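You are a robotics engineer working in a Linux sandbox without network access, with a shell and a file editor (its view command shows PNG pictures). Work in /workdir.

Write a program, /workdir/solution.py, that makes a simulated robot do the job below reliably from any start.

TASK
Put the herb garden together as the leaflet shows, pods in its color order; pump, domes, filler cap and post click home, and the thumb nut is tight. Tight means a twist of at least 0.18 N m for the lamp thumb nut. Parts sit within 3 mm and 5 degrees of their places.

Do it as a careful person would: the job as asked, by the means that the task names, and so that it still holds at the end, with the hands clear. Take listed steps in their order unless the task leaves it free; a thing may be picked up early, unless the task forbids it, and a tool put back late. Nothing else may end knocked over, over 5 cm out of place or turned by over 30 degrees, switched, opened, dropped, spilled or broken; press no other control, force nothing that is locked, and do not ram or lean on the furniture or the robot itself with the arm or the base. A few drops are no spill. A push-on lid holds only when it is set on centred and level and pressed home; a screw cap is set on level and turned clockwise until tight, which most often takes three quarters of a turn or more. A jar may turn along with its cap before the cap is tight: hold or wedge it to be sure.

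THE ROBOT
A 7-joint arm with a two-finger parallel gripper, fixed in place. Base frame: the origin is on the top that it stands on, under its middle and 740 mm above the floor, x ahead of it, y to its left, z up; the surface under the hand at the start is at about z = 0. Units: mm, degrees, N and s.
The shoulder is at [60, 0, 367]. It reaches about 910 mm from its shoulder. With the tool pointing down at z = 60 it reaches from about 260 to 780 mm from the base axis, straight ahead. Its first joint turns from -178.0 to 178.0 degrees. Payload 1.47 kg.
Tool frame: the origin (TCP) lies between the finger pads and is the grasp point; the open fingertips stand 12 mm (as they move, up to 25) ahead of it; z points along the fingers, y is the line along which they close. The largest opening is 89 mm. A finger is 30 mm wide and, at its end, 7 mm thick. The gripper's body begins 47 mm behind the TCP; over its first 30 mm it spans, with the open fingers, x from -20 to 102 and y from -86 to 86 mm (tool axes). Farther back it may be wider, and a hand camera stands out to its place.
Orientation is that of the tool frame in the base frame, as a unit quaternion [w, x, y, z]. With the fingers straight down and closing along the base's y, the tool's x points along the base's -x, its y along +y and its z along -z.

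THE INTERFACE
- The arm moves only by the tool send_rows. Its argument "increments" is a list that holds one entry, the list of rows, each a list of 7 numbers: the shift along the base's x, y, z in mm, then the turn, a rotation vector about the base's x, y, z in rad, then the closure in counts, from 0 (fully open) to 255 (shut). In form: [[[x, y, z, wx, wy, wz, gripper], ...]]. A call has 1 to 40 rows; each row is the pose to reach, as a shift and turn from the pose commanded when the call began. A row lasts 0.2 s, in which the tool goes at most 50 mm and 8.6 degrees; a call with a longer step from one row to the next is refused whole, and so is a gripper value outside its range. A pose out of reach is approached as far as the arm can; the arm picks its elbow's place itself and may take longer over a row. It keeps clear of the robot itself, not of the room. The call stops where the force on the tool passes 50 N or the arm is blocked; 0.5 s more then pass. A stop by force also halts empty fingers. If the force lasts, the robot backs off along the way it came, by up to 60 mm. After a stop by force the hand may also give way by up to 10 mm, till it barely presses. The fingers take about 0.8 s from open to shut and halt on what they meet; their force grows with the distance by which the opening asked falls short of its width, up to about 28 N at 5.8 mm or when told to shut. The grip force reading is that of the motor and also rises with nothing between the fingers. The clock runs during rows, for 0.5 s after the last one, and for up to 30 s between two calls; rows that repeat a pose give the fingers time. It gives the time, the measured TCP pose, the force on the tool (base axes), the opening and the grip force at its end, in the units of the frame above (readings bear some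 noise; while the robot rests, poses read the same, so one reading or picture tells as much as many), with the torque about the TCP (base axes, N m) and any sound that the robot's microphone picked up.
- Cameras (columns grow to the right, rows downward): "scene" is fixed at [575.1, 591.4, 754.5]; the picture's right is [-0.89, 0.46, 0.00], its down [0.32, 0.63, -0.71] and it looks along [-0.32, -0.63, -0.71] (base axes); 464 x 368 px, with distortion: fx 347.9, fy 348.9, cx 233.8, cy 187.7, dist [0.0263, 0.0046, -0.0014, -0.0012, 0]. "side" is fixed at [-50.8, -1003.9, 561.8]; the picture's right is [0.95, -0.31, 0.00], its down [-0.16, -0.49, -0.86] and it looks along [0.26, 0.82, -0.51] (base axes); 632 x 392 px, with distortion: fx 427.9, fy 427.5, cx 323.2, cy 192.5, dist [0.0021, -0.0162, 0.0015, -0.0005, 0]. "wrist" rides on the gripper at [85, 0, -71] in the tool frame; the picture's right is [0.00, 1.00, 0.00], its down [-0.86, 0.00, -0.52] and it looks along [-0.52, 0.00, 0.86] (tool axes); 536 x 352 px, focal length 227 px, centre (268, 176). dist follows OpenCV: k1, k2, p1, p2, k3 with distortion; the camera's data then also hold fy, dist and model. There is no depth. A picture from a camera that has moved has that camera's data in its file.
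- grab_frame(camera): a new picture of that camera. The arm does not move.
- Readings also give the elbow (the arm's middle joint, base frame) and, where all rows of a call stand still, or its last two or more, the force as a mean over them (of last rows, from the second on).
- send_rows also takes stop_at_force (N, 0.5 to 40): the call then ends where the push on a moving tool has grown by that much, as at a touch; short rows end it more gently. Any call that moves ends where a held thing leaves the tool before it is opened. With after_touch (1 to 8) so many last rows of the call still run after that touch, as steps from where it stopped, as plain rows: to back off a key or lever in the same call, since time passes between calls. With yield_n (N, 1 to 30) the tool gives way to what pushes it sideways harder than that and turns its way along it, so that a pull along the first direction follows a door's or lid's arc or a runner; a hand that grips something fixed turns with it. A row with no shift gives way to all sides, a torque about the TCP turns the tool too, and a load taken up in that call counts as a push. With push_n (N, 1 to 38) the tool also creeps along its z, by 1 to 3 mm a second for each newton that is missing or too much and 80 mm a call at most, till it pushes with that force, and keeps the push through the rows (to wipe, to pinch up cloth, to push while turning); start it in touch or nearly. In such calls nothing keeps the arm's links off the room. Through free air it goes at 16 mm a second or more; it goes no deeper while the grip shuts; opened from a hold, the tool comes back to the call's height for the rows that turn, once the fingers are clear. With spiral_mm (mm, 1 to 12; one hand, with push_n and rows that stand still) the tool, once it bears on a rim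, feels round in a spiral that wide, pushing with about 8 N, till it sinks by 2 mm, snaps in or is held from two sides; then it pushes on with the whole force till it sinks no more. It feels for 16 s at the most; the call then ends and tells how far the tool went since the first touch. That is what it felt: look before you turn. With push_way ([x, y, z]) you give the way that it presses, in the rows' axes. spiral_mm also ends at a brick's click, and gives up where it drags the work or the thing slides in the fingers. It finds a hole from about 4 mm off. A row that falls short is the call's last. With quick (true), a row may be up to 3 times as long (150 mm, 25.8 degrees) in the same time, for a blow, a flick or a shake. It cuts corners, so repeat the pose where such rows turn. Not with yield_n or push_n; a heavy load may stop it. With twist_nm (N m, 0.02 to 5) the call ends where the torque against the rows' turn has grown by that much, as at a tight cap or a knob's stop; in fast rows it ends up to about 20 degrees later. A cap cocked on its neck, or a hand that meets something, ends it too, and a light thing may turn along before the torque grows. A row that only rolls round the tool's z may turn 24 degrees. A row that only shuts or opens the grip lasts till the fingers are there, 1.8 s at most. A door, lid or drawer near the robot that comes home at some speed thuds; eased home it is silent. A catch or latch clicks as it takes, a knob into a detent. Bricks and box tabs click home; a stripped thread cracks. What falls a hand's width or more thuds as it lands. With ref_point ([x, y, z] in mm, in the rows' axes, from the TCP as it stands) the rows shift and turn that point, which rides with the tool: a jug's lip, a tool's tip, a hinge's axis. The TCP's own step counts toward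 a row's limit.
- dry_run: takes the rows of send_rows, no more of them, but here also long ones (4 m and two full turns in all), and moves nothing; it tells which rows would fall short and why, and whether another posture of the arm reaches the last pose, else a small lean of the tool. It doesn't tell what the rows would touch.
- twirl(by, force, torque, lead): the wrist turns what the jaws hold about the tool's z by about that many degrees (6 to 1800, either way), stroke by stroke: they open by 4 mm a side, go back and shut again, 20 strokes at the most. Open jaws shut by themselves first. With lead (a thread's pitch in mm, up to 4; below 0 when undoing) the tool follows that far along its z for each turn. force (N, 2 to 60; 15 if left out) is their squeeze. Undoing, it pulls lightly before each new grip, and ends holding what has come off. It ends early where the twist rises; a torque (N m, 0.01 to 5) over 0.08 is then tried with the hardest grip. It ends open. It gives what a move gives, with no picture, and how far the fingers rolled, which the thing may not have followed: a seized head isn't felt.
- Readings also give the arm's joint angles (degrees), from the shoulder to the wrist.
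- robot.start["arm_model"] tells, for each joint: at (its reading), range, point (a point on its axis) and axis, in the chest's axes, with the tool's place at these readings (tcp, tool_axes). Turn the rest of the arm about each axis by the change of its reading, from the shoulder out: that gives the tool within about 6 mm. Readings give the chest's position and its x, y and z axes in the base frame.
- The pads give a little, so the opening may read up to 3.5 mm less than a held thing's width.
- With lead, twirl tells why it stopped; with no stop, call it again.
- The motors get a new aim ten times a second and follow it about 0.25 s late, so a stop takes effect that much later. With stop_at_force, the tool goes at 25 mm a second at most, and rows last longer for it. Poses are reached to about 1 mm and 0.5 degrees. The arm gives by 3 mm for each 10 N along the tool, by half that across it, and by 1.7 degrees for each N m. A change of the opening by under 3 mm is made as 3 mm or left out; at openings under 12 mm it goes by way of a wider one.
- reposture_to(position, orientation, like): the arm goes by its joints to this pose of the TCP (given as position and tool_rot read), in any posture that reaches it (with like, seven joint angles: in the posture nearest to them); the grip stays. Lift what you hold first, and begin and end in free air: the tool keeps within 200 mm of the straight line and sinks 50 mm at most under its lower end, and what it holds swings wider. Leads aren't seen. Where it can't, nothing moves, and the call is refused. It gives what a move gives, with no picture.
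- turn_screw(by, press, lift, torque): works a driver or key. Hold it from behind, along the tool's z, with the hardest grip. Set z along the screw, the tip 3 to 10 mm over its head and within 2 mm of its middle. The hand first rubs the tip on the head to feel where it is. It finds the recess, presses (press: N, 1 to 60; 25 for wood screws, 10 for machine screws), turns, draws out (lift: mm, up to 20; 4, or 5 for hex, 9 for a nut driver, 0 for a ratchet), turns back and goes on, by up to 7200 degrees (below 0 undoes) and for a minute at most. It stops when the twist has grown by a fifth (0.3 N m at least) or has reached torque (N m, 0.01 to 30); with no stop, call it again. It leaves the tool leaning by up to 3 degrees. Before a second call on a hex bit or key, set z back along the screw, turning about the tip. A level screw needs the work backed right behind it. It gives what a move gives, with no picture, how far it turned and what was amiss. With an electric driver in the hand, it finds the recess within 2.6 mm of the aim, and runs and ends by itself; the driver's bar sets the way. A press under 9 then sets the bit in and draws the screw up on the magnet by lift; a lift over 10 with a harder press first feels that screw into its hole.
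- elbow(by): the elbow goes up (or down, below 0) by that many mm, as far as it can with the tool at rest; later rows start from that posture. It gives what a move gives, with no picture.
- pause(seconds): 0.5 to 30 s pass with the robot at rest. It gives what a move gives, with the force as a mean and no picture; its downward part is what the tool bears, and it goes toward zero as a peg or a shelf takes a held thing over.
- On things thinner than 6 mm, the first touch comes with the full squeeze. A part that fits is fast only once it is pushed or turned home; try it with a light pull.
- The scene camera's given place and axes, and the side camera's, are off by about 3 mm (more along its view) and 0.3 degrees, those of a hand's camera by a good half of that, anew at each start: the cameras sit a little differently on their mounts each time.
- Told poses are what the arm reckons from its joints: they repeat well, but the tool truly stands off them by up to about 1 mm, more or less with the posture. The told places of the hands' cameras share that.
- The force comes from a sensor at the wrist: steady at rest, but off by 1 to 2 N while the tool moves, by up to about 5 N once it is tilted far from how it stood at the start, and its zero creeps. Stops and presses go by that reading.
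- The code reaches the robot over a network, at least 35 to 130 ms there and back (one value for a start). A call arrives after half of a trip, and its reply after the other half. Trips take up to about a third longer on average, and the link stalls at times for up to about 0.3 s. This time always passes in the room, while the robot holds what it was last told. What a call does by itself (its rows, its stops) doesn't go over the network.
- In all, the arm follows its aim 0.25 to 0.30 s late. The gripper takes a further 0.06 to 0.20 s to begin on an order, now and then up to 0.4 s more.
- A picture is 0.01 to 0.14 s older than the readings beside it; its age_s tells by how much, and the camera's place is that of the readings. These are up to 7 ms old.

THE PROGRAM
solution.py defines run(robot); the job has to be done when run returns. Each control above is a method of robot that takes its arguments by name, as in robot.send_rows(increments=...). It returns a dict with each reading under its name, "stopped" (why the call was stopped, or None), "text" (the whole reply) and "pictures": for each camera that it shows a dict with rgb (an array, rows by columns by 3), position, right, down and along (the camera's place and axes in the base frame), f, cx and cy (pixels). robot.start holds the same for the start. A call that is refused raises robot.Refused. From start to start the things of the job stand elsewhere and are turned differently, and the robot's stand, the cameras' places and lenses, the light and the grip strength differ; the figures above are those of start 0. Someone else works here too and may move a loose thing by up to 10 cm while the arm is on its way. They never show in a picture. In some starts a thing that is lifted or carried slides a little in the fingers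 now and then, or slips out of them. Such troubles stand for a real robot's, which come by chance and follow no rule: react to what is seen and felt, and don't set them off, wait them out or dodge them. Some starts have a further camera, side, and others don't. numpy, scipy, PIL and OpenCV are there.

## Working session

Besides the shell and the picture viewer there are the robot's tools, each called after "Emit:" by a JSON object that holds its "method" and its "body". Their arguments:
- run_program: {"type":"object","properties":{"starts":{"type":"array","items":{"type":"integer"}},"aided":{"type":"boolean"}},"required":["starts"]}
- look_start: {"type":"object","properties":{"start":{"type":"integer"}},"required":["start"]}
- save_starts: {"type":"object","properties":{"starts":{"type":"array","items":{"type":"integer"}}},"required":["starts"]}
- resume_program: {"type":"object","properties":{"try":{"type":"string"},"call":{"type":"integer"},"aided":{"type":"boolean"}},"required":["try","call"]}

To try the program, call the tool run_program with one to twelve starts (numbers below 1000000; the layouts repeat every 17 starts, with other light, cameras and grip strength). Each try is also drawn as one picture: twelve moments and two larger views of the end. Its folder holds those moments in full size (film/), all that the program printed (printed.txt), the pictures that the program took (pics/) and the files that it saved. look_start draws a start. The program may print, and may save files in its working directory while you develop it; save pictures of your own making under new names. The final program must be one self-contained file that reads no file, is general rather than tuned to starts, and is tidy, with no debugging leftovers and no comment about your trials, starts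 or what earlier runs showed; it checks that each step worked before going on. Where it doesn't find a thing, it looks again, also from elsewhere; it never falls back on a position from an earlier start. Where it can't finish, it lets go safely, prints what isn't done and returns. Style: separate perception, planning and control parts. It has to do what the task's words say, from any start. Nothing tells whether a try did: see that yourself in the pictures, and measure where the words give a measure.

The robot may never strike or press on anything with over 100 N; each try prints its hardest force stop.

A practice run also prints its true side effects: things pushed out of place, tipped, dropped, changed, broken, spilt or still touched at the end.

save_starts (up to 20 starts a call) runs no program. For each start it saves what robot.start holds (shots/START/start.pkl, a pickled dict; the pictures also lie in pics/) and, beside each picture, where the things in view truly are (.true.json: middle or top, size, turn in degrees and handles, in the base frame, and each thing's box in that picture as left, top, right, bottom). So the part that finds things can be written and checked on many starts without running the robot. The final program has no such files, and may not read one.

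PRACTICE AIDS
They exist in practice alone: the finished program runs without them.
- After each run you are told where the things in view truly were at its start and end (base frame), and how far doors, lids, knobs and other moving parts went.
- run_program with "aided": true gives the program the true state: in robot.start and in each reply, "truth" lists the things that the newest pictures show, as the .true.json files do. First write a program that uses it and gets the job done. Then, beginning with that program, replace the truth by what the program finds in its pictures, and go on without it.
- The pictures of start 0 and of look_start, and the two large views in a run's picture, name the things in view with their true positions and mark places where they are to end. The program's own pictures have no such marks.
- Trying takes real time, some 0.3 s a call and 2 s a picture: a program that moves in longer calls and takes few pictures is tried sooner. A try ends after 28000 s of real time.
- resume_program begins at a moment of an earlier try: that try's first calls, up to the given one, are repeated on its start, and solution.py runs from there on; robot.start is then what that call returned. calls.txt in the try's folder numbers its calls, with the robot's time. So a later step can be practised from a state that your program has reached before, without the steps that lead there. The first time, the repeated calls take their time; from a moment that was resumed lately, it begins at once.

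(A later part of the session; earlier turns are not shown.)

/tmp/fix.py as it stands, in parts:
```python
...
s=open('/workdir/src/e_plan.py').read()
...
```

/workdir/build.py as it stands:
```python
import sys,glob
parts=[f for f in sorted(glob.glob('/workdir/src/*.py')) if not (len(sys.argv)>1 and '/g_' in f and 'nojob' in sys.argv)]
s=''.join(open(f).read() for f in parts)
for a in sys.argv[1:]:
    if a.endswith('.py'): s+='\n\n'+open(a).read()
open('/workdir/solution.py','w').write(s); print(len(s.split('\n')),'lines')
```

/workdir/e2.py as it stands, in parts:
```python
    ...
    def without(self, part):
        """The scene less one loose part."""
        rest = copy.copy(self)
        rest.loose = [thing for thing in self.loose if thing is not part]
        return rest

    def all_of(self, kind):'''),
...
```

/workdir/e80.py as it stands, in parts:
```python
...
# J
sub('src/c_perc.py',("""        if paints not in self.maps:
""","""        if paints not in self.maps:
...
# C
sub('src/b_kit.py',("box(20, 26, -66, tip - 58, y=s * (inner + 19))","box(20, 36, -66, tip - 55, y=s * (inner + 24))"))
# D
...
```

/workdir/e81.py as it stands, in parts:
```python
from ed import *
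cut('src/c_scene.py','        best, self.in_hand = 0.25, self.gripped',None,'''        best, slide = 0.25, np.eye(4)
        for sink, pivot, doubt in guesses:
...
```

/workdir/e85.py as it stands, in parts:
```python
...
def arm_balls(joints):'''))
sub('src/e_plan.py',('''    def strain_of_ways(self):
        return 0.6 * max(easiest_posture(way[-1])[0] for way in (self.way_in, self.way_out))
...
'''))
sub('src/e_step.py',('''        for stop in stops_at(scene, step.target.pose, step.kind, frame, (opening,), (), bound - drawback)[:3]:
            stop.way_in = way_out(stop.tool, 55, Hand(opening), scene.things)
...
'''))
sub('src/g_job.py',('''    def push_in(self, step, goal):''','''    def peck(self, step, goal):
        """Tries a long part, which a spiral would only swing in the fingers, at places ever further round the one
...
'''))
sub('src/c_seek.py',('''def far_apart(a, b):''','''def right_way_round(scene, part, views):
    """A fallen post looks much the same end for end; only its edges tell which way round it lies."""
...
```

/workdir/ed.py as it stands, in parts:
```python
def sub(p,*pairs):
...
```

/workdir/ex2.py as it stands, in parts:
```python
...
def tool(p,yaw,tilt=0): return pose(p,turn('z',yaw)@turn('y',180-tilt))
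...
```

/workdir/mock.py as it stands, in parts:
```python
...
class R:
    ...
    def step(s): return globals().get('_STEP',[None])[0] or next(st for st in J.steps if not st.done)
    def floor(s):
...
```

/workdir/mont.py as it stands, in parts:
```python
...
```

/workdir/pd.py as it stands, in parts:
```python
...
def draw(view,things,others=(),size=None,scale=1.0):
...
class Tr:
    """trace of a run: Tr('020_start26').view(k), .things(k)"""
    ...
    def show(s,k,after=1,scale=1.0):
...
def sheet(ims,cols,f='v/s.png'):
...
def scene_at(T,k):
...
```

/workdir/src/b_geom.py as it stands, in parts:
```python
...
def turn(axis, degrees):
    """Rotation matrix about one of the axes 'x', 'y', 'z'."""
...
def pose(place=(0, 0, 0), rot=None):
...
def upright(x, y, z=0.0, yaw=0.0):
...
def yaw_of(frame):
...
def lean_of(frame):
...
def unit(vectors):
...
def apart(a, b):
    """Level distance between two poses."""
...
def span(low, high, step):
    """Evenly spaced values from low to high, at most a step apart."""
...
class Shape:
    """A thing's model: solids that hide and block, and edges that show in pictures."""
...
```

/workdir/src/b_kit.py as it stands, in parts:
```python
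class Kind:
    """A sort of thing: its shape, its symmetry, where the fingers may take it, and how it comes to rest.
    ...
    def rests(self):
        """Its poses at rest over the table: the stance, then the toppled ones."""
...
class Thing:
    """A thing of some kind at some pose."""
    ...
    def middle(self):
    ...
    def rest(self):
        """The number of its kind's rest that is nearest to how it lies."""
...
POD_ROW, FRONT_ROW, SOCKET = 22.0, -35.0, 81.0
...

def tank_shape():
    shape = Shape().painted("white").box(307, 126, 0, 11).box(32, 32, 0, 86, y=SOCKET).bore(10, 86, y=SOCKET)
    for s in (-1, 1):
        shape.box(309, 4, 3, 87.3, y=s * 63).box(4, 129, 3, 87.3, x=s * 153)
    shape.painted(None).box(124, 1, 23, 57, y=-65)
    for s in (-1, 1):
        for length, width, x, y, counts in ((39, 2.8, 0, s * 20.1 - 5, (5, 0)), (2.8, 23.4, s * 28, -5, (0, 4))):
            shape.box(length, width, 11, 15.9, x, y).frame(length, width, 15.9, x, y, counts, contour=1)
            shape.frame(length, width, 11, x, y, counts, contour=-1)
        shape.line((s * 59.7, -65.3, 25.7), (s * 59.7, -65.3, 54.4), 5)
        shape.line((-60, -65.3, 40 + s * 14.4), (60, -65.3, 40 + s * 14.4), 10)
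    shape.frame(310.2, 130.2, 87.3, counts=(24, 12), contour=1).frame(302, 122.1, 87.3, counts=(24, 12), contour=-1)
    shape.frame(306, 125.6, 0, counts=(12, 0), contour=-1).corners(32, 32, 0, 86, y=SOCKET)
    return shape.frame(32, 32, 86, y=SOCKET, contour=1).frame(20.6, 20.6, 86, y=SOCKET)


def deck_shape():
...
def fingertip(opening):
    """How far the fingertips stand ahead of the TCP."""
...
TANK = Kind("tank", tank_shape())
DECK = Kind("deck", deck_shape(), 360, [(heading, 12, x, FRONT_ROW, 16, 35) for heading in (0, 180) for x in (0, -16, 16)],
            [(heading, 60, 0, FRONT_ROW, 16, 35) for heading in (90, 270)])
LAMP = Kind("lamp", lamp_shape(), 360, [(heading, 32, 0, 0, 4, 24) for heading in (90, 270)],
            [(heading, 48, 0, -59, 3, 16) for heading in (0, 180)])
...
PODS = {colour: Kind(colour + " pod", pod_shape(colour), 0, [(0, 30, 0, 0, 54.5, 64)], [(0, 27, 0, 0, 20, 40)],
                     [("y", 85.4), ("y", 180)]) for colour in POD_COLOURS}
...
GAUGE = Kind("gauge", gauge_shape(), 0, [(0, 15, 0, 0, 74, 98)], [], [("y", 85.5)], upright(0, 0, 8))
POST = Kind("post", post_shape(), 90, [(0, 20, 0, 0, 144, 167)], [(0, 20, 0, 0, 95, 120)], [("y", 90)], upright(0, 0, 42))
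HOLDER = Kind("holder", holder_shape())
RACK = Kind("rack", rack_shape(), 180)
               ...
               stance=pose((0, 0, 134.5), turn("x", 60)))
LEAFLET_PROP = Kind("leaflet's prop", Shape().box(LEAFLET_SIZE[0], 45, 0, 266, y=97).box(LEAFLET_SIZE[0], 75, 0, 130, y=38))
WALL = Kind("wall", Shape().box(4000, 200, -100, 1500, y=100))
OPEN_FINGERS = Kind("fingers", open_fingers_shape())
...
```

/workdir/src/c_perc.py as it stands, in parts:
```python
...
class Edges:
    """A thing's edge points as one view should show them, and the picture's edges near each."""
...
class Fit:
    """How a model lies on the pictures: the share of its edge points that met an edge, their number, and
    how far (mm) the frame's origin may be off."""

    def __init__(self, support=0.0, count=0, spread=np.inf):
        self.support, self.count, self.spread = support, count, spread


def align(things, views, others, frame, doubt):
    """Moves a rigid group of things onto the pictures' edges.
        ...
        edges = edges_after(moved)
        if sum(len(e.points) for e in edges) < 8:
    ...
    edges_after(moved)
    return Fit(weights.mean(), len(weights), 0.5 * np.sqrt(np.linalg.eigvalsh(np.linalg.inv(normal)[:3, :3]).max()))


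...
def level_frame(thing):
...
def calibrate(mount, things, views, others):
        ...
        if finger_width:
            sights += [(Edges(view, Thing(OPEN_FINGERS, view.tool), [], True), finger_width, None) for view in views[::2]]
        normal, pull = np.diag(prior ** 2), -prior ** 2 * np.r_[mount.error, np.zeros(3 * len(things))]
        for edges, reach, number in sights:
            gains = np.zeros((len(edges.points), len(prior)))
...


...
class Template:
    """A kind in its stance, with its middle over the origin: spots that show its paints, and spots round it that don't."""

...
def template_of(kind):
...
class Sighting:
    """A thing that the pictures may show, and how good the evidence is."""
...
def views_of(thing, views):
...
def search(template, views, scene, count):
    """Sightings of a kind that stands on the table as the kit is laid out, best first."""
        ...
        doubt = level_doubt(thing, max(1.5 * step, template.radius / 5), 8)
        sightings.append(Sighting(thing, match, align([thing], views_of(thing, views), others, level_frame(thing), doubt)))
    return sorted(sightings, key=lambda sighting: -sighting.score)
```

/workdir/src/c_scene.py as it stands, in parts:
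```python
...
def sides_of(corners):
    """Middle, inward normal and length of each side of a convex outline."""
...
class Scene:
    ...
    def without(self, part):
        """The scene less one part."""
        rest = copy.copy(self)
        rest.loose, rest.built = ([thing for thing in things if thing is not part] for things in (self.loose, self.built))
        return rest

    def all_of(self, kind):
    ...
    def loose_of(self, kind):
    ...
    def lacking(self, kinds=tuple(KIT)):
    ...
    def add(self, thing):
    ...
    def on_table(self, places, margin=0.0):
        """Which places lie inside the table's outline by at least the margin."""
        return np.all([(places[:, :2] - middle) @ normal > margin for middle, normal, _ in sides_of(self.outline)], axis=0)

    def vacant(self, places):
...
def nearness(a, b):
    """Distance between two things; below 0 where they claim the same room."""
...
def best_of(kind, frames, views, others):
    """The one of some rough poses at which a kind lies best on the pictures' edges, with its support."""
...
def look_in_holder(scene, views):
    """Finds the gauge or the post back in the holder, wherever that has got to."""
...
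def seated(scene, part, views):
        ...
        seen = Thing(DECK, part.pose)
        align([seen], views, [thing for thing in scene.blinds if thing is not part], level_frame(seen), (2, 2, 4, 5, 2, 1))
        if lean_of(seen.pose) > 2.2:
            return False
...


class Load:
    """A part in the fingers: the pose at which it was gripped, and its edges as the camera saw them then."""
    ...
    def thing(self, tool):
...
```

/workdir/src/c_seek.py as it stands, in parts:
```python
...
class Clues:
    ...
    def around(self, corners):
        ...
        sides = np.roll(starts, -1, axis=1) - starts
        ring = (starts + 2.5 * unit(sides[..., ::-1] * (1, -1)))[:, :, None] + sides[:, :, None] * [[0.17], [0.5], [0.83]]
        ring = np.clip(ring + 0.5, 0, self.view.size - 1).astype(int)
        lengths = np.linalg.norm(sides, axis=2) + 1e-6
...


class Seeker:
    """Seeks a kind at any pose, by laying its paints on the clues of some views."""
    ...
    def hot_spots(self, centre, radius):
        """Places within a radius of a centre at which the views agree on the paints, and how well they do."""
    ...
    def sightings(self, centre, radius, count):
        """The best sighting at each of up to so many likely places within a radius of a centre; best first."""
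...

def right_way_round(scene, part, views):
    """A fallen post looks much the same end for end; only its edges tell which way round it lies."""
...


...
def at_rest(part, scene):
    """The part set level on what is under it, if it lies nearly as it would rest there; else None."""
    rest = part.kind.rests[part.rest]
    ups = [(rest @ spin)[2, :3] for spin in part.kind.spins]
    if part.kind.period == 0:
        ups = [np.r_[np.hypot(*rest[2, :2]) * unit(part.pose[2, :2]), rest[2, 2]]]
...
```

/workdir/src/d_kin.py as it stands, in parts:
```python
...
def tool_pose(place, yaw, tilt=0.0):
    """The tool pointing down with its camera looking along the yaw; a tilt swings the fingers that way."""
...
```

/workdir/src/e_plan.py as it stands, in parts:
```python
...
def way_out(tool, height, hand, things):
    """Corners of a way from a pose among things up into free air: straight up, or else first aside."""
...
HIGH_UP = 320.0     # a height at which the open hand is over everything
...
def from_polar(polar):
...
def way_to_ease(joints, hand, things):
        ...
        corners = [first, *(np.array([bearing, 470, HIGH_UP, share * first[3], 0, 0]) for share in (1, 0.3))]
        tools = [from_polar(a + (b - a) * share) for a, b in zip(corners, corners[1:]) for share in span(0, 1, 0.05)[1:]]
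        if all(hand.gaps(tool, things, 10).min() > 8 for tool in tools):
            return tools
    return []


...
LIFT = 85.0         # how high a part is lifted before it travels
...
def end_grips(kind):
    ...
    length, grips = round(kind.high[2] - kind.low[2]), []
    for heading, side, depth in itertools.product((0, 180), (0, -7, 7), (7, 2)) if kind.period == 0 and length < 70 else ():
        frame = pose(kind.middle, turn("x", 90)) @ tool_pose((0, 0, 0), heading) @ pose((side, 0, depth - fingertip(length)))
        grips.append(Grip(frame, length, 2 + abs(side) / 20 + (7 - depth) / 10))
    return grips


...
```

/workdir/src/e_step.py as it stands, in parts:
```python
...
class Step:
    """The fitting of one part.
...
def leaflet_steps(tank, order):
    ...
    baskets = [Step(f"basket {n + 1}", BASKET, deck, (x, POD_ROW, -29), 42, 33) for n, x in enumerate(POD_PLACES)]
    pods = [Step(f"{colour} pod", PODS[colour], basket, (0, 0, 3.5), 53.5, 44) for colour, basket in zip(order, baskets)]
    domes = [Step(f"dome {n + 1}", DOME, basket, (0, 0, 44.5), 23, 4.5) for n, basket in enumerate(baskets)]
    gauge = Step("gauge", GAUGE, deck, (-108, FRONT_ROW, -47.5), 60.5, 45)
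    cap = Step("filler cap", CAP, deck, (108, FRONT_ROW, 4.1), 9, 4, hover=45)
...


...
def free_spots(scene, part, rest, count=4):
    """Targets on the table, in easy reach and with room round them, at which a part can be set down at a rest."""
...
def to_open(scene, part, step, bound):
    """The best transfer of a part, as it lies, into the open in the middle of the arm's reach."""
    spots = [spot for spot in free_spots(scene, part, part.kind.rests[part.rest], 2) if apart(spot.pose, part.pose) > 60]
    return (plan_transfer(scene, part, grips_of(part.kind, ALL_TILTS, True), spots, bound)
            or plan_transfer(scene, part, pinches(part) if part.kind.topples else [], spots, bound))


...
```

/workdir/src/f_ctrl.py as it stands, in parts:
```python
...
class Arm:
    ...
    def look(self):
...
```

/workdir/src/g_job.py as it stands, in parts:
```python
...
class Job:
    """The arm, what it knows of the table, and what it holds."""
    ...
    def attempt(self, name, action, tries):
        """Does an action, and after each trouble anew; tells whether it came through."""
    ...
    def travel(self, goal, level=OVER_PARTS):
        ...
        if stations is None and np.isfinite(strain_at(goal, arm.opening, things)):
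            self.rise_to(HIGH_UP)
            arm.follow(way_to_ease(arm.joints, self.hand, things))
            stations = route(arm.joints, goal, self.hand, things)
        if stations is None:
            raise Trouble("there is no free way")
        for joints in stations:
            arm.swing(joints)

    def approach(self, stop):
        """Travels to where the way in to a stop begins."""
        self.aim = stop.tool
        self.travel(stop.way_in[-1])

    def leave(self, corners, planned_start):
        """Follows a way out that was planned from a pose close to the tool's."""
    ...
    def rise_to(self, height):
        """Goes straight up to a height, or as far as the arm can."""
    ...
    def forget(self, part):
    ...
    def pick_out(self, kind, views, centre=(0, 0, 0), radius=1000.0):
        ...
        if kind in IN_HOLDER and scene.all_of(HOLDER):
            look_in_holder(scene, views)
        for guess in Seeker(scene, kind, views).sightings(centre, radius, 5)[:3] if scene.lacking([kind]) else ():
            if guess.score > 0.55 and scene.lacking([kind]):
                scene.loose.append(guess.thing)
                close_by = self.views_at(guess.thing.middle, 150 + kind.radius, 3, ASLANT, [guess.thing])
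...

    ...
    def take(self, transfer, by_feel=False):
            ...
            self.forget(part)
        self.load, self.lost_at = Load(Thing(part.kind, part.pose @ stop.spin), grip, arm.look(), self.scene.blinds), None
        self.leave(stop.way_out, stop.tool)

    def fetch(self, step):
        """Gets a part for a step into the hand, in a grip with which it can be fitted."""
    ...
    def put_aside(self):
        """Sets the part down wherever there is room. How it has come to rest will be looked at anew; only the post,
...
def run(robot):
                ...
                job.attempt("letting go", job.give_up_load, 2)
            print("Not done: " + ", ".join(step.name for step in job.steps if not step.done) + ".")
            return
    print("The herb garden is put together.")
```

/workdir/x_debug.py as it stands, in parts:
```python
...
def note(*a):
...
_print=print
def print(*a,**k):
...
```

```bash
cd /workdir && cat ed.py && cat > /tmp/tidy.py <<'E'
exec(open('/workdir/ed.py').read())
sub('src/b_kit.py',
('''DECK = Kind("deck", deck_shape(), 360, [(heading, 12, x, FRONT_ROW, 16, 35) for heading in (0, 180) for x in (0, -16, 16)],
''','''DECK = Kind("deck", deck_shape(), 360,
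            [(heading, 12, x, FRONT_ROW, 16, 35) for heading in (0, 180) for x in (0, -16, 16)],
'''),
('''[(0, 20, 0, 0, 95, 120)], [("y", 90)], upright(0, 0, 42))''','''[(0, 20, 0, 0, 95, 120)],
            [("y", 90)], upright(0, 0, 42))'''),
('''LEAFLET_PROP = Kind("leaflet's prop", Shape()''','''LEAFLET_PROP = Kind("leaflet's prop",
                    Shape()'''),
('''def tank_shape():
''','''def tank_shape():
    """The tank with the post's socket at its back, the label at its front and the pump's cradle on its floor."""
'''))
sub('src/c_perc.py',
('''            sights += [(Edges(view, Thing(OPEN_FINGERS, view.tool), [], True), finger_width, None) for view in views[::2]]
''','''            sights += [(Edges(view, Thing(OPEN_FINGERS, view.tool), [], True), finger_width, None)
                       for view in views[::2]]
'''),
('''"""A kind in its stance, with its middle over the origin: spots that show its paints, and spots round it that don't."""''',
 '''"""A kind in its stance over the origin: spots that show its paints, and spots round it that don't."""'''),
('''        sightings.append(Sighting(thing, match, align([thing], views_of(thing, views), others, level_frame(thing), doubt)))
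''','''        fit = align([thing], views_of(thing, views), others, level_frame(thing), doubt)
        sightings.append(Sighting(thing, match, fit))
'''),
('''    """How a model lies on the pictures: the share of its edge points that met an edge, their number, and
    how far (mm) the frame's origin may be off."""

    def __init__(self, support=0.0, count=0, spread=np.inf):
        self.support, self.count, self.spread = support, count, spread
''','''    """How a model lies on the pictures: the share of its edge points that met an edge, and their number."""

    def __init__(self, support=0.0, count=0):
        self.support, self.count = support, count
'''),
('''    return Fit(weights.mean(), len(weights), 0.5 * np.sqrt(np.linalg.eigvalsh(np.linalg.inv(normal)[:3, :3]).max()))
''','''    return Fit(weights.mean(), len(weights))
'''))
sub('src/c_scene.py',
('''        rest.loose, rest.built = ([thing for thing in things if thing is not part] for things in (self.loose, self.built))
''','''        rest.loose = [thing for thing in self.loose if thing is not part]
        rest.built = [thing for thing in self.built if thing is not part]
'''),
('''        return np.all([(places[:, :2] - middle) @ normal > margin for middle, normal, _ in sides_of(self.outline)], axis=0)
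''','''        depths = [(places[:, :2] - middle) @ normal for middle, normal, _ in sides_of(self.outline)]
        return np.min(depths, axis=0) > margin
'''),
('''        align([seen], views, [thing for thing in scene.blinds if thing is not part], level_frame(seen), (2, 2, 4, 5, 2, 1))
''','''        align([seen], views, scene.without(part).blinds, level_frame(seen), (2, 2, 4, 5, 2, 1))
'''))
sub('src/c_seek.py',
('''        ring = (starts + 2.5 * unit(sides[..., ::-1] * (1, -1)))[:, :, None] + sides[:, :, None] * [[0.17], [0.5], [0.83]]
''','''        outside = starts + 2.5 * unit(sides[..., ::-1] * (1, -1))
        ring = outside[:, :, None] + sides[:, :, None] * [[0.17], [0.5], [0.83]]
'''))
sub('src/e_plan.py',
('''        tools = [from_polar(a + (b - a) * share) for a, b in zip(corners, corners[1:]) for share in span(0, 1, 0.05)[1:]]
''','''        tools = [from_polar(a + (b - a) * share)
                 for a, b in zip(corners, corners[1:]) for share in span(0, 1, 0.05)[1:]]
'''),
('''    for heading, side, depth in itertools.product((0, 180), (0, -7, 7), (7, 2)) if kind.period == 0 and length < 70 else ():
        frame = pose(kind.middle, turn("x", 90)) @ tool_pose((0, 0, 0), heading) @ pose((side, 0, depth - fingertip(length)))
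''','''    if kind.period or length >= 70:
        return []
    lying = pose(kind.middle, turn("x", 90))
    for heading, side, depth in itertools.product((0, 180), (0, -7, 7), (7, 2)):
        frame = lying @ tool_pose((0, 0, 0), heading) @ pose((side, 0, depth - fingertip(length)))
'''))
sub('src/e_step.py',
('''    pods = [Step(f"{colour} pod", PODS[colour], basket, (0, 0, 3.5), 53.5, 44) for colour, basket in zip(order, baskets)]
''','''    pods = [Step(f"{colour} pod", PODS[colour], basket, (0, 0, 3.5), 53.5, 44)
            for colour, basket in zip(order, baskets)]
'''),
('''    spots = [spot for spot in free_spots(scene, part, part.kind.rests[part.rest], 2) if apart(spot.pose, part.pose) > 60]
''','''    rest = part.kind.rests[part.rest]
    spots = [spot for spot in free_spots(scene, part, rest, 2) if apart(spot.pose, part.pose) > 60]
'''))
sub('src/g_job.py',
('''        self.load, self.lost_at = Load(Thing(part.kind, part.pose @ stop.spin), grip, arm.look(), self.scene.blinds), None
''','''        self.load = Load(Thing(part.kind, part.pose @ stop.spin), grip, arm.look(), self.scene.blinds)
        self.lost_at = None
'''),
('''            self.rise_to(HIGH_UP)


def run(robot):
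    job''','''            self.rise_to(HIGH_UP)

    def withdraw(self):
        """Takes the hand well away from the work."""
        corners = way_out(self.arm.tool, LIFT, self.hand, self.scene.things)
        if corners:
            self.leave(corners, self.arm.tool)


def run(robot):
    """Surveys the table and takes the leaflet's steps in their order, up to one that cannot be done."""
    job'''),
('''            print("Not done: " + ", ".join(step.name for step in job.steps if not step.done) + ".")
            return
    print("The herb garden is put together.")''','''            break
    job.attempt("withdrawing", job.withdraw, 1)
    undone = ", ".join(step.name for step in job.steps if not step.done)
    print(f"Not done: {undone}." if undone else "The herb garden is put together.")'''))
E
python3 /tmp/tidy.py && python3 build.py && python3 lint.py; grep -n "spread" x_debug.py pd.py mock.py; ls -d runs/03[678]*; grep -l "stage lean 0" runs/03[5-8]*/log.txt
```

```text
def sub(p,*pairs):
    p='/workdir/'+p; s=open(p).read()
    for a,b in pairs:
        assert s.count(a)==1,(s.count(a),a)
        s=s.replace(a,b)
    open(p,'w').write(s)
def cut(p,a,b,new):
    p='/workdir/'+p; s=open(p).read(); i=s.index(a); j=s.index(b,i) if b else len(s); open(p,'w').write(s[:i]+new+s[j:])
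2900 lines
unused run 2886
unused local to_open {'step'}
attrs never read set()
long []
no doc ['__init__', '__init__', '__init__', '__init__', '__init__', '__init__', '_read']
['def to_open(scene, part, step, bound):']
runs/036_start68
runs/037_start61
runs/037_start63
runs/037_start66
runs/037_start67
runs/037_start68
runs/037_start72
runs/037_start75
runs/037_start77
runs/038_start69
runs/038_start70
runs/038_start71
runs/038_start79
runs/038_start84
runs/038_start85
runs/038_start89
runs/038_start92
runs/035_start66/log.txt
runs/035_start67/log.txt
runs/035_start68/log.txt
runs/035_start72/log.txt
runs/038_start69/log.txt
runs/038_start70/log.txt
runs/038_start79/log.txt
runs/038_start85/log.txt
runs/038_start89/log.txt
```

```bash
cd /workdir && sed -n '/^def slant_cost/,$p' src/e_plan.py | sed -n '44,200p'; cat pd.py; cat x_fault.py
```

```text
def plan_pick(scene, part, grip, escape=(), bound=np.inf):
    """The best stop for taking a part, which the scene leaves out, with a grip; None if there is none."""
    others, load = scene.things, Hand(grip.width, part.kind, inverse(grip.frame))
    touching = [thing for thing in others if gap(part, thing, 4) < 3]
    for stop in stops_at(scene, part.pose, part.kind, grip.frame, (grip.wide, grip.least), touching, bound)[:4]:
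        drawn = [frame @ stop.spin @ grip.frame for frame in escape]
        stop.way_out = first_free([drawn], stop.tool, load, others) if drawn else way_out(stop.tool, LIFT, load, others)
        stop.way_in = stop.way_out and way_out(stop.tool, 65, Hand(grip.wide), [*others, part])
        if stop.way_in and stop.add_strain_of_ways(others):
            stop.strain += 0.3 * (len(stop.way_in) - 1)
            return stop
    return None


def plan_put(scene, kind, grip, target, bound=np.inf):
    """The best stop for setting a held kind down at a target; None if there is none."""
    things, load = scene.things, Hand(grip.width, kind, inverse(grip.frame))
    untouched = [thing for thing in things if thing not in target.touching]
    openings = grip.loose, grip.width
    for stop in stops_at(scene, target.pose, kind, grip.frame, openings, target.touching, bound, target.hover)[:4]:
        over = raised(stop.tool, target.hover)
        ways = [[over, shifted(over, target.pose[:3, :3] @ aside)] for aside in PEEKS.get(kind, ())] + [[over]]
        stop.way_in = next((way for way in ways if leaves_freely([stop.tool, *way], load, untouched)), None)
        if stop.way_in:
            stop.way_out = way_out(stop.tool, 72, Hand(grip.loose), [*things, Thing(kind, target.pose)])
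            if stop.way_out and stop.add_strain_of_ways(things):
                return stop
    return None


class Target:
    """A pose at which to set a part down, what it touches there, and how high it hovers first."""

    def __init__(self, frame, touching, hover, is_seat):
        self.pose, self.touching, self.hover, self.is_seat = frame, touching, hover, is_seat


class Transfer:
    """How to bring a part to a target in one grip."""

    def __init__(self, part, grip, pick, target, put):
        self.part, self.grip, self.pick, self.target = part, grip, pick, target
        self.strain = grip.drawback + pick.strain + put.strain


def plan_transfer(scene, part, grips, targets, bound=np.inf):
    """The least awkward transfer of a part to one of the targets, if one is under the bound."""
    if not targets:
        return None
    best, scene = None, scene.without(part)
    escape = way_from_under(part, scene.things, LIFT)
    floors = [[least_slant(frame, part.kind, grip.frame) for frame in (part.pose, targets[0].pose)] for grip in grips]
    for grip, (picking, putting) in sorted(zip(grips, floors), key=lambda pair: pair[0].drawback + sum(pair[1])):
        if grip.drawback + picking + putting >= bound:
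            break
        pick = plan_pick(scene, part, grip, escape, bound - grip.drawback - putting)
        for target in targets if pick else ():
            put = plan_put(scene, part.kind, grip, target, bound - grip.drawback - pick.strain)
            if put and grip.drawback + pick.strain + put.strain < bound:
                best = Transfer(part, grip, pick, target, put)
                bound = best.strain - 0.15
    return best


# ---- Views ------------------------------------------------------------------

CAMERA_PLACE = np.array([85.0, 0.0, -71.0])
CLEAR_SIGHT = unit(np.array([-0.3, 0.0, 0.95]))     # a line of sight that passes the fingers, in the tool's frame
LOOK_DOWN = -21.0                                   # the tilt at which that line is about plumb


def viewing_pose(point, distance, yaw, tilt):
    """The tool pose from which the camera sees a point at a distance."""
    return tool_pose(point, yaw, tilt) @ pose(-CAMERA_PLACE - distance * CLEAR_SIGHT)


def survey_ring(radius, height, bearings, side):
    """Tool poses that look down on a circle round the arm, with the camera turned to one side."""
    return [viewing_pose(SHOULDER * (1, 1, 0) + radius * turn("z", bearing)[:, 0], height, bearing + side, LOOK_DOWN)
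            for bearing in bearings]


def plan_view(point, distance, things, yaws, tilts, subject=()):
    """The easiest pose from which a point is in clear sight; None if there is none."""
    best, bound = None, np.inf
    for extra, tilt, yaw in itertools.product((0, 50, 110), tilts, yaws):
        drawback = extra / 100 + abs(tilt - tilts[0]) / 40
        tool = viewing_pose(point, distance + extra, yaw, tilt)
        strain, joints = easiest_posture(tool)
        if strain + drawback >= bound or arm_gap(joints, things) < 20:
            continue
        hidden = any(thing.hides(np.array([point]), carry(tool, CAMERA_PLACE), 6)[0]
                     for thing in things if thing not in subject and thing.distance(np.array([point]))[0] > 8)
        if strain + drawback + 2 * hidden < bound and Hand(FULL_OPENING).gaps(tool, things, 30).min() > 25:
            best, bound = tool, strain + drawback + 2 * hidden
    return best
"""dev helpers for the real perception"""
import json,glob,os,time,sys
for f in [os.path.basename(f)[:-3] for f in sorted(glob.glob('/workdir/src/*.py'))]: exec(compile(open(f'/workdir/src/{f}.py').read(),f'/workdir/src/{f}.py','exec'))
from mont import mont
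np.set_printoptions(precision=1,suppress=True,linewidth=170)
CAMERA0=pose([85,0,-71],np.array([[0,1,0],[-.8562,0,-.5167],[-.5167,0,.8562]]).T)
def load(f,mount,opening=88.8):
    d=json.load(open(f[:-4]+'.json')); d['rgb']=cv2.imread(f)[:,:,::-1].copy()
    T=pose(d['position'],Rotation.from_matrix(np.c_[d['right'],d['down'],d['along']]).as_matrix())
    v=View(d,T@inverse(CAMERA0),opening,mount); v.file=f; return v
def V(run,n,mount,opening=88.8): return load(glob.glob(f'/workdir/runs/{run:03d}_*/pics/{n:03d}_wrist.png')[0],mount,opening)
def survey(n,mount):
    d0=glob.glob(f'/workdir/runs/00[78]_start{n}')[0]; d=(glob.glob(f'/workdir/runs/018_start{n}')+[d0])[0]
    mount.balance_on_wood([{'rgb':cv2.imread(f)[:,:,::-1]} for f in sorted(glob.glob(d+'/pics/*wrist.png'))[1:]])
    return [load(f,mount) for f in sorted(glob.glob(d+'/pics/*wrist.png'))[1:]],json.load(open(d0+'/truth.json'))
def draw(view,things,others=(),size=None,scale=1.0):
    im=(view.rgb[:,:,::-1]*255).astype(np.uint8); E=[Edges(view,t,[*things,*others]) for t in things]
    px=np.vstack([e.pixels for e in E]+[np.zeros((0,2))]); x0=y0=0
    w=nearest_marks(E,0.6)[1] if len(px) else []
    if size and len(px):
        x0,y0=np.maximum(px.min(0)-8,0).astype(int); x1,y1=(px.max(0)+8).astype(int); im=im[y0:y1,x0:x1]; scale=size/max(im.shape[:2])
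    elif size: return np.zeros((10,10,3),np.uint8)
    im=cv2.resize(im,None,fx=scale,fy=scale,interpolation=cv2.INTER_CUBIC)
    for p,k in zip(px,w): cv2.circle(im,tuple(np.round(((p-(x0,y0)+.5)*scale-.5)*16).astype(int)),18,(0,255,0) if k>.4 else (0,0,255),-1,cv2.LINE_AA,4)
    return im
NAMES={'tank':TANK,'deck':DECK,'lamp':LAMP,'pump':PUMP,'basket':BASKET,'dome':DOME,'gauge':GAUGE,'basil':PODS['green'],'chive':PODS['purple'],'dill':PODS['yellow'],'thyme':PODS['red']}
def truth_of(T,kind): return [t for t in T if any(k in t['name'] and v is kind for k,v in NAMES.items())]
def ortho(views,z=0,res=3.0,lim=1000):
    line=np.arange(-lim,lim,res); X,Y=np.meshgrid(line,line[::-1]); P=np.stack([X,Y,0*X+z],-1)
    best=np.full(X.shape,1e9); out=np.zeros(X.shape+(3,),np.uint8)
    for v in views:
        i=v.index(P); d=np.where(v.open[i]&((P-v.eye)@v.camera[:3,2]>0),np.linalg.norm(P-v.eye,axis=-1),1e9); m=d<best
        out[m]=(v.rgb[i][...,::-1]*255).astype(np.uint8)[m]; best=np.minimum(best,d)
    return out,lambda p:(int((p[0]+lim)/res),int((lim-p[1])/res))
ST=Thing(STAND,np.eye(4))
def from_truth(T,k):
    t=truth_of(T,k)[0]; return Thing(k,upright(*t['centre'][:2],0,t['yaw'])@pose((-k.middle[0],-k.middle[1],0)))
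def calibrated(n):
    m=Mount(); views,T=survey(n,m); th=[from_truth(T,k) for k in (TANK,DECK,LAMP)]
    for t in th: align([t],views,[ST,*th],level_frame(t),level_doubt(t,3,1))
    calibrate(m,th,views,[ST,*th]); return m,views,T,th
def rectify(v,frame,x0,x1,y0,y1,s):
    X,Y=np.meshgrid(np.arange(x0,x1,1/s),np.arange(y1,y0,-1/s)); P=carry(frame,np.stack([X,Y,0*X],-1))
    return (np.clip(v.sample(v.rgb,v.project(P)),0,1)[...,::-1]*255*v.shows(P)[...,None]).astype(np.uint8)
import pickle
KINDS={k.name:k for k in KIT}
def scene_of(n):
    outline,things=pickle.load(open(f'/workdir/sc/{n%17}.pkl','rb')); sc=Scene(outline)
    for name,p in things: sc.add(Thing(KINDS[name],p))
    return sc
def topmap(sc,extra=(),res=2.6,size=520):
    im=np.full((size,size,3),255,np.uint8); f=lambda p:(int(size/2-(p[1])/res*1.0),int(size*0.62-p[0]/res))
    cv2.polylines(im,[np.array([f(p) for p in sc.outline])],True,(0,120,200))
    for r in (215,720): cv2.circle(im,f((60,0)),int(r/res),(200,200,200))
    for t in [*sc.things,*extra]:
        if t.kind in (TABLE,WALL): continue
        col=(0,0,255) if t in extra else (150,150,150) if t in sc.fixtures else (0,0,0)
        P=carry(t.pose,t.kind.skin)
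        for p in P[P[:,2]<400]: cv2.circle(im,f(p),0,col)
        if t.kind.bands: cv2.putText(im,t.kind.name[:3],f(t.middle+(10,-22,0)),0,0.35,(255,0,0))
    return im
ALLK={k.name:k for k in [*KIT,TABLE,STAND,WALL,LEAFLET_PROP]}
class Tr:
    """trace of a run: Tr('020_start26').view(k), .things(k)"""
    def __init__(s,run):
        s.d=glob.glob(f'/workdir/runs/{run}')[0]; s.tr={t[1]:t for t in pickle.load(open(s.d+'/trace.pkl','rb'))}
        s.files=sorted(glob.glob(s.d+'/pics/*_wrist.png'),key=lambda f:int(os.path.basename(f).split('_')[0]))[1:]
    def view(s,k):
        t=s.tr[k]; m=Mount(); last=s.tr[max(s.tr)]; m.error,m.balance=last[6].copy(),last[7]
        f=s.files[k-1]; d=json.load(open(f[:-4]+'.json')); d['rgb']=cv2.imread(f)[:,:,::-1].copy()
        return View(d,t[2],t[3],m)
    def things(s,k): return [Thing(ALLK[n],p) for n,p in s.tr[min(k,max(s.tr))][4]]
    def held(s,k): t=s.tr[k]; return [Thing(ALLK[t[5][0]],t[2]@t[5][1])] if t[5] else []
    def show(s,k,after=1,scale=1.0):
        v=s.view(k); th=[t for t in s.things(k+after) if t.kind in KIT]+s.held(k)
        im=draw(v,[t for t in th if np.linalg.norm(t.middle-v.eye)<450],th,scale=scale); cv2.putText(im,str(k),(5,20),0,0.7,(0,255,255)); return im
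def sheet(ims,cols,f='v/s.png'):
    h=max(i.shape[0] for i in ims); w=max(i.shape[1] for i in ims); out=np.zeros((h*((len(ims)+cols-1)//cols),w*cols,3),np.uint8)
    for n,i in enumerate(ims): out[n//cols*h:n//cols*h+i.shape[0],n%cols*w:n%cols*w+i.shape[1]]=i
    cv2.imwrite('/workdir/'+f,out)
def scene_at(T,k):
    outline,_=pickle.load(open(T.d+'/scene.pkl','rb')); sc=Scene(outline)
    for t in T.things(k):
        if t.kind in KIT: sc.add(t)
    return sc
# practice only: lets parts fall in mid-carry
_RNG=[None]; _DROP=set()
_app=Job.approach
def _approach(self,stop):
    arm=self.arm
    if self.load and _DROP:
        _DROP.clear(); u=_RNG[0].random()
        st=route(arm.joints,stop.way_in[-1],self.hand,[*self.scene.things,OVER_PARTS])
        if st:
            tools=[forward(q)[3] for a,b in zip([arm.joints,*st],st) for q in joint_line(a,b)]
            n=int(u*len(tools))+1; passed=np.cumsum([len(joint_line(a,b)) for a,b in zip([arm.joints,*st],st)])
            k=int((passed<max(n-8,0)).sum())
            for q in st[:k]: arm.swing(q)
            rest=[arm.tool]+tools[(passed[k-1] if k else 0):n]
            rest=[t for a,b in zip(rest,rest[1:]) for t in between(a,b,45,8)] or [arm.tool]
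            if len(rest)>6: arm.follow(rest[:-6]); rest=rest[-6:]
            w,c=arm.held_width,arm.closure; arm.held_width=None; back=arm.tool[:3,:3].T; rest[:1]=between(arm.tool,rest[0],48,8.4)
            rows=[[*(t[:3,3]-arm.tool[:3,3]),*rotvec(t[:3,:3]@back),counts_for(w+12) if i>=len(rest)-3 else c] for i,t in enumerate(rest)]
            arm._call('send_rows',increments=[np.array(rows).tolist()]); note('FAULT',self.load.kind.name,np.round(arm.tool[:3,3]),'u%.1f'%u)
            arm.closure=counts_for(w+12); arm._rows([arm.tool]); raise Dropped('the part has left the fingers')
    return _app(self,stop)
Job.approach=_approach
def _tp(r,b,self):
    k=_CUR[0]; key={'green pod':'basil','purple pod':'chive','yellow pod':'dill','red pod':'thyme'}.get(k.name,k.name.split()[-1]) if k else '?'
    for t in _TRUTH[0] or ():
        if key in t['name'] and (t.get('tilt',0)>4): note('    truth pic',_N[0],t['name'],t['centre'],'tilt',t.get('tilt'),'yaw',t['yaw'])
_CUR=[None]; _wrap(Arm,'picture',_tp)
_STEP=[None]
_PLANS=[('pump','deck','basket 1','green pod','dome 1'),('pump','deck','gauge','filler cap'),('post','lamp','thumb nut')]
def _run(robot):
    job=Job(robot); seed=int(np.sum(robot.start.get('pictures',{'wrist':{'rgb':1}})['wrist']['rgb'])); _RNG[0]=np.random.default_rng(seed)
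    job.attempt('survey',job.survey,3); res=[]; plan=_PLANS[_WHICH[seed%len(_WHICH)]]
    for step in job.steps:
        if step.name not in plan or any(b.part is None for b in step.bases): continue
        if step.kind not in _NODROP and not (plan is _PLANS[1] and step.kind is DECK): _DROP.add(1)
        _CUR[0]=step.kind; _STEP[0]=step; t0=_N[1]
        ok=job.attempt(step.name,functools.partial(job.advance,step),6); note('RESULT',step.name,ok,round(_N[1]-t0))
        if not ok:
            res.append(step.name); job.attempt('standing down',job.stand_down,3); job.lost_at=None
            if step.part: job.unseat(step); job.lost_at=None
    _print('failed:',res)
_NODROP=(); _WHICH=(0,1,2)
def print(*a,**k): note('PRINT',*a)
```

```bash
cd /workdir && grep -n -E "plan post|look_for post|looked|PRINT post" runs/035_start72/log.txt | cut -c1-140 | head -20; grep -E "cand pic.*post" runs/035_start72/log.txt | cut -c1-120 | head -8; for d in runs/03[5-8]_*; do grep -H "plan post" $d/log.txt | grep "stage" | cut -c1-150; done 2>/dev/null | head
```

```text
15:[ 116  257]  looked; lack []
220:[1034 1339] plan post ('0.0 tilt 0 at', [411.0, -350.0], '', 'lean 0')
231:[1081 1409] PRINT post: the part stops 32 mm above its seat
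237:[1114 1473] PRINT post: the part stops 36 mm above its seat
242:[1147 1503]  look_for post [420.  195.  101.8]
284:[1434 1805]  looked; lack []
285:[1434 1807] plan post ('4.2 tilt 56 at', [329.0, 249.0], '', 'lean 89')
295:[1482 1856] PRINT post: the part stops 14 mm above its seat
302:[1506 1893] PRINT post: the part stops 13 mm above its seat
306:[1522 1910] PRINT post: the part meets something on its way down
312:[1554 1938]  look_for post [420.  195.  101.8]
356:[1852 2242]  looked; lack ['post']
357:[1852 2242] PRINT post: no part for it can be found and reached
358:[1852 2242]  look_for post None
389:[2091 2479]  looked; lack ['post']
390:[2091 2479] PRINT post: no part for it can be found and reached
391:[2091 2479]  look_for post None
418:[2264 2684]  looked; lack ['post']
419:[2264 2684] PRINT post: no part for it can be found and reached
420:[2264 2684]  look_for post None
[1162 1522]    cand pic 116 3 views post m0.37 s0.13 [ 92. 224.  10.] lean 89
[1162 1522]    cand pic 116 3 views post m0.24 s0.22 [423. 192. 102.] lean 0
[1162 1522]    cand pic 116 3 views post m0.27 s0.15 [331. -26. 194.] lean 0
[1187 1557]    cand pic 124 11 views post m0.39 s0.19 [548.  21.  10.] lean 90
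[1187 1557]    cand pic 124 11 views post m0.24 s0.11 [ 327. -130.  185.] lean 44
[1187 1557]    cand pic 124 11 views post m0.19 s0.13 [253. -20. 161.] lean 50
[1223 1580]    cand pic 127 14 views post m0.30 s0.14 [563.  30.  26.] lean 89
[1223 1580]    cand pic 127 14 views post m-0.01 s0.41 [630.  12. 188.] lean 70
```

```bash
cd /workdir && sed -n 242,283p runs/035_start72/log.txt | grep -o "pic [0-9]* [0-9]* views" | uniq | tr '\n' ';'; echo; sed -n 312,355p runs/035_start72/log.txt | grep -o "pic [0-9]* [0-9]* views" | uniq | tr '\n' ';'; cat > t96.py <<'E'
exec(open('/workdir/pd.py').read())
T=Tr('035_start72'); SP=Kind('post',POST.shape,90)
for ks in ((114,115,116),range(114,125),range(117,125)):
    sc=scene_at(T,116)
    for t in sc.loose_of(POST): sc.loose.remove(t)
    views=[T.view(k) for k in ks]; t0=time.time()
    print(list(ks),[(np.round(s.thing.middle[:2]).tolist(),round(s.match,2),round(s.fit.support,2)) for s in search(template_of(SP),views,sc,4)],round(time.time()-t0))
sheet([T.show(k,0) for k in (114,115,116)],3)
E
OMP_NUM_THREADS=1 timeout 500 python3 t96.py
```

```text
pic 116 3 views;pic 124 11 views;pic 127 14 views;pic 132 16 views;pic 135 19 views;pic 142 19 views;pic 145 22 views;pic 148 22 views;pic 154 18 views;pic 157 21 views;
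pic 172 3 views;pic 180 11 views;pic 183 14 views;pic 188 16 views;pic 191 19 views;pic 198 19 views;pic 201 22 views;pic 204 22 views;pic 210 18 views;pic 213 21 views;pic 216 21 views;[114, 115, 116] [([331.0, -59.0], np.float64(0.48), np.float64(0.19)), ([297.0, 62.0], np.float64(0.48), np.float64(0.09)), ([318.0, 68.0], np.float64(0.46), np.float64(0.08)), ([310.0, 55.0], np.float64(0.43), np.float64(0.1))] 0
[114, 115, 116, 117, 118, 119, 120, 121, 122, 123, 124] [([340.0, -73.0], np.float64(0.62), np.float64(0.09)), ([342.0, -80.0], np.float64(0.57), np.float64(0.12)), ([336.0, -68.0], np.float64(0.55), np.float64(0.09)), ([335.0, -62.0], np.float64(0.48), np.float64(0.11))] 1
[117, 118, 119, 120, 121, 122, 123, 124] [([340.0, -73.0], np.float64(0.62), np.float64(0.1)), ([337.0, -25.0], np.float64(0.56), np.float64(0.1)), ([337.0, -67.0], np.float64(0.55), np.float64(0.07)), ([334.0, -31.0], np.float64(0.54), np.float64(0.07))] 1
```

View /workdir/v/s.png

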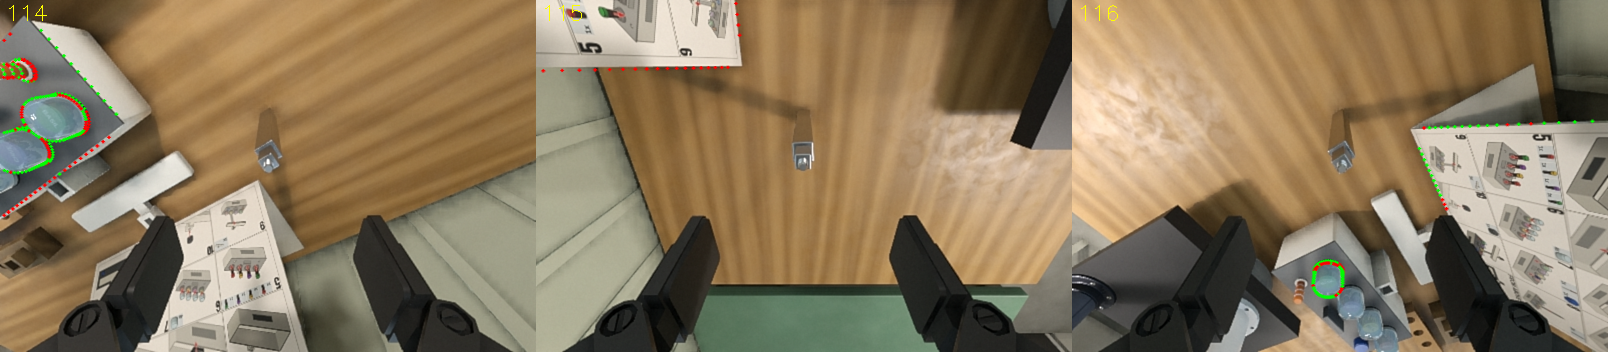

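```bash
cd /workdir && cat > t97.py <<'E'
exec(open('/workdir/pd.py').read())
T=Tr('035_start72')
def standing(sc,views,centre,radius):
    sk=Seeker(sc,POST,views); places,heats=sk.hot_spots(centre,radius)
    keep=np.abs(places[:,2]-180)<12; places,heats=places[keep],heats[keep]; out=[]
    while len(out)<5 and len(places):
        h=places[heats.argmax()]; near=np.linalg.norm(places-h,axis=1)<30
        c=places[near&(heats>0.8*heats.max())].mean(axis=0)
        s,t=best_of(POST,[upright(*c[:2],0,y) for y in range(0,90,10)],views,sc.blinds)
        out.append((np.round(c[:2]).tolist(),round(float(heats.max()),2),np.round(t.middle[:2]).tolist(),round(yaw_of(t.pose)),round(float(s),2))); places,heats=places[~near],heats[~near]
    return out
for ks,c,r in (((114,115,116),(420,195,0),300),(range(114,125),(0,0,0),1000),(range(117,125),(0,0,0),1000),((170,171,172),(420,195,0),300)):
    sc=scene_at(T,116)
    for t in sc.loose_of(POST): sc.loose.remove(t)
    views=[T.view(k) for k in ks]; t0=time.time()
    print(list(ks)); [print('  ',o) for o in standing(sc,views,c,r)]; print(round(time.time()-t0))
E
OMP_NUM_THREADS=1 timeout 500 python3 t97.py
```

```text
[114, 115, 116]
   ([423.0, 194.0], 0.84, [421.0, 194.0], 2, 0.53)
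   ([332.0, 43.0], 0.73, [331.0, 41.0], 13, 0.13)
   ([290.0, 78.0], 0.7, [292.0, 75.0], 48, 0.07)
   ([282.0, 300.0], 0.67, [279.0, 300.0], 19, 0.07)
   ([260.0, 328.0], 0.67, [259.0, 330.0], 41, 0.06)
2
[114, 115, 116, 117, 118, 119, 120, 121, 122, 123, 124]
   ([421.0, 192.0], 0.89, [421.0, 194.0], 2, 0.52)
   ([276.0, -214.0], 0.76, [273.0, -215.0], 11, 0.1)
   ([-26.0, -571.0], 0.67, [-25.0, -571.0], 8, 0.09)
   ([-32.0, -232.0], 0.67, [-31.0, -228.0], 9, 0.1)
   ([291.0, -184.0], 0.66, [289.0, -183.0], 51, 0.13)
4
[117, 118, 119, 120, 121, 122, 123, 124]
   ([420.0, 194.0], 0.84, [420.0, 194.0], 6, 0.55)
   ([357.0, -14.0], 0.77, [359.0, -17.0], 2, 0.1)
   ([276.0, -214.0], 0.76, [273.0, -215.0], 11, 0.1)
   ([328.0, 0.0], 0.75, [330.0, 3.0], 2, 0.09)
   ([-26.0, -571.0], 0.67, [-25.0, -571.0], 8, 0.09)
4
[170, 171, 172]
   ([417.0, 195.0], 0.84, [416.0, 196.0], 13, 0.19)
   ([291.0, 78.0], 0.72, [293.0, 75.0], 49, 0.06)
   ([339.0, 51.0], 0.69, [341.0, 51.0], 0, 0.1)
   ([280.0, 301.0], 0.67, [278.0, 300.0], 21, 0.07)
   ([259.0, 330.0], 0.67, [258.0, 329.0], 40, 0.06)
2
```

```bash
cd /workdir && cat > t98.py <<'E'
exec(open('/workdir/pd.py').read())
T=Tr('035_start72'); p=Thing(POST,upright(416,196,0,13))
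sheet([draw(T.view(k),[p],size=330) for k in (170,171,172)],3)
E
OMP_NUM_THREADS=1 python3 t98.py; sed -n 303,312p runs/035_start72/log.txt | cut -c1-140
```

```text
[1514 1903]   slide [-0.5  0.6  0.4] [ 0.2  0.1 -0. ] s0.71 n36
[1519 1908]   feel True off [ 0.2 -0.2  1.1] z181.4 F[ 0. -1. -1.] w20.0 
[1522 1910]   feel False off [ 0.5  0.5 21.2] z173.5 F[ 0. -0.  0.] w20.0 : the force on the
[1522 1910] PRINT post: the part meets something on its way down
[1531 1919]   swing off [-8.  0.  9.  0.  0. -0.  0.]
[1532 1921]   slide [ 2.7  0.9 -1.3] [ 0.3 -0.9 -0. ] s0.58 n34
[1538 1925]   feel True off [-0.3  0.1 -0.2] z182.0 F[ 0. -0. -1.] w20.0 
[1541 1928]   feel False off [ 0.4  0.1 20.1] z174.3 F[ 0. -0.  0.] w20.0 : the force on the
[1554 1938]   garden pic 169 True s0.56 n1089 tank [-1.7  0.4] 0.6 base [-1.7  0.4]
[1554 1938]  look_for post [420.  195.  101.8]
```

View /workdir/v/s.png

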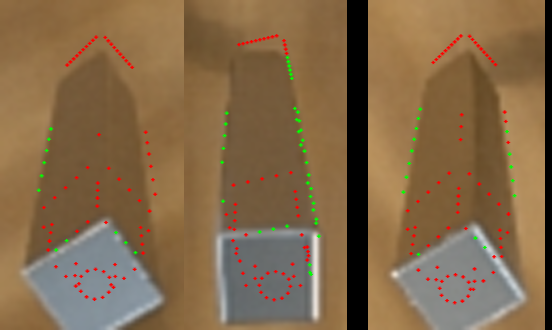

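```bash
cd /workdir && cat > /tmp/sp.py <<'E'
exec(open('/workdir/ed.py').read())
sub('src/c_seek.py',('''def right_way_round(scene''','''def find_standing_post(scene, views, centre, radius):
    """Finds the post if it stands on the table, where its sides mirror the wood and only its top shows its paint."""
    places, heats = Seeker(scene, POST, views).hot_spots(centre, radius)
    heats *= np.abs(places[:, 2] - 180) < 12
    for _ in range(3):
        if heats.any() and scene.lacking([POST]):
            near = np.linalg.norm(places - places[heats.argmax()], axis=1) < 30
            x, y, _ = places[near & (heats > 0.8 * heats.max())].mean(axis=0)
            support, post = best_of(POST, [upright(x, y, 0, yaw) for yaw in range(0, 90, 10)], views, scene.blinds)
            if support > 0.36 and all(nearness(post, thing) > -2 for thing in scene.blinds):
                scene.add(post)
            heats[near] = 0


def right_way_round(scene'''))
sub('src/g_job.py',('''            look_in_holder(scene, views)
''','''            look_in_holder(scene, views)
        if kind is POST and scene.lacking([POST]):
            find_standing_post(scene, views, centre, radius)
'''))
E
python3 /tmp/sp.py && cat > x_stand.py <<'E'
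# practice only: stands the post on the table, forgets it, then fits it
def _run(robot):
    job=Job(robot); job.attempt('survey',job.survey,3)
    step=[s for s in job.steps if s.kind is POST][0]
    job.fetch(step); job.put_aside(); post=job.scene.loose_of(POST)[0]; note('STOOD',post.middle,lean_of(post.pose))
    job.rise_to(HIGH_UP); job.forget(post); job.lost_at=job.lost_at+(60,-70,0)
    ok=job.attempt(step.name,functools.partial(job.advance,step),3); note('RESULT',ok); job.withdraw(); _print('post',ok,step.fast,job.arm.tool[:3,3])
E
cat > t99.py <<'E'
exec(open('/workdir/pd.py').read())
T=Tr('035_start72')
for ks,c,r in (((114,115,116),(420,195,0),300),(range(117,125),(0,0,0),1000),((170,171,172),(420,195,0),300),(range(1,10),(0,0,0),1000)):
    sc=scene_at(T,116)
    for t in sc.loose_of(POST): sc.loose.remove(t)
    find_standing_post(sc,[T.view(k) for k in ks],c,r); print([t.middle for t in sc.all_of(POST)])
E
OMP_NUM_THREADS=1 timeout 300 python3 t99.py; python3 build.py x_debug.py x_stand.py
```

```text
[array([421. , 193.8, 101.7])]
[array([420.3, 194.2, 101.8])]
[]
[]
3003 lines
```

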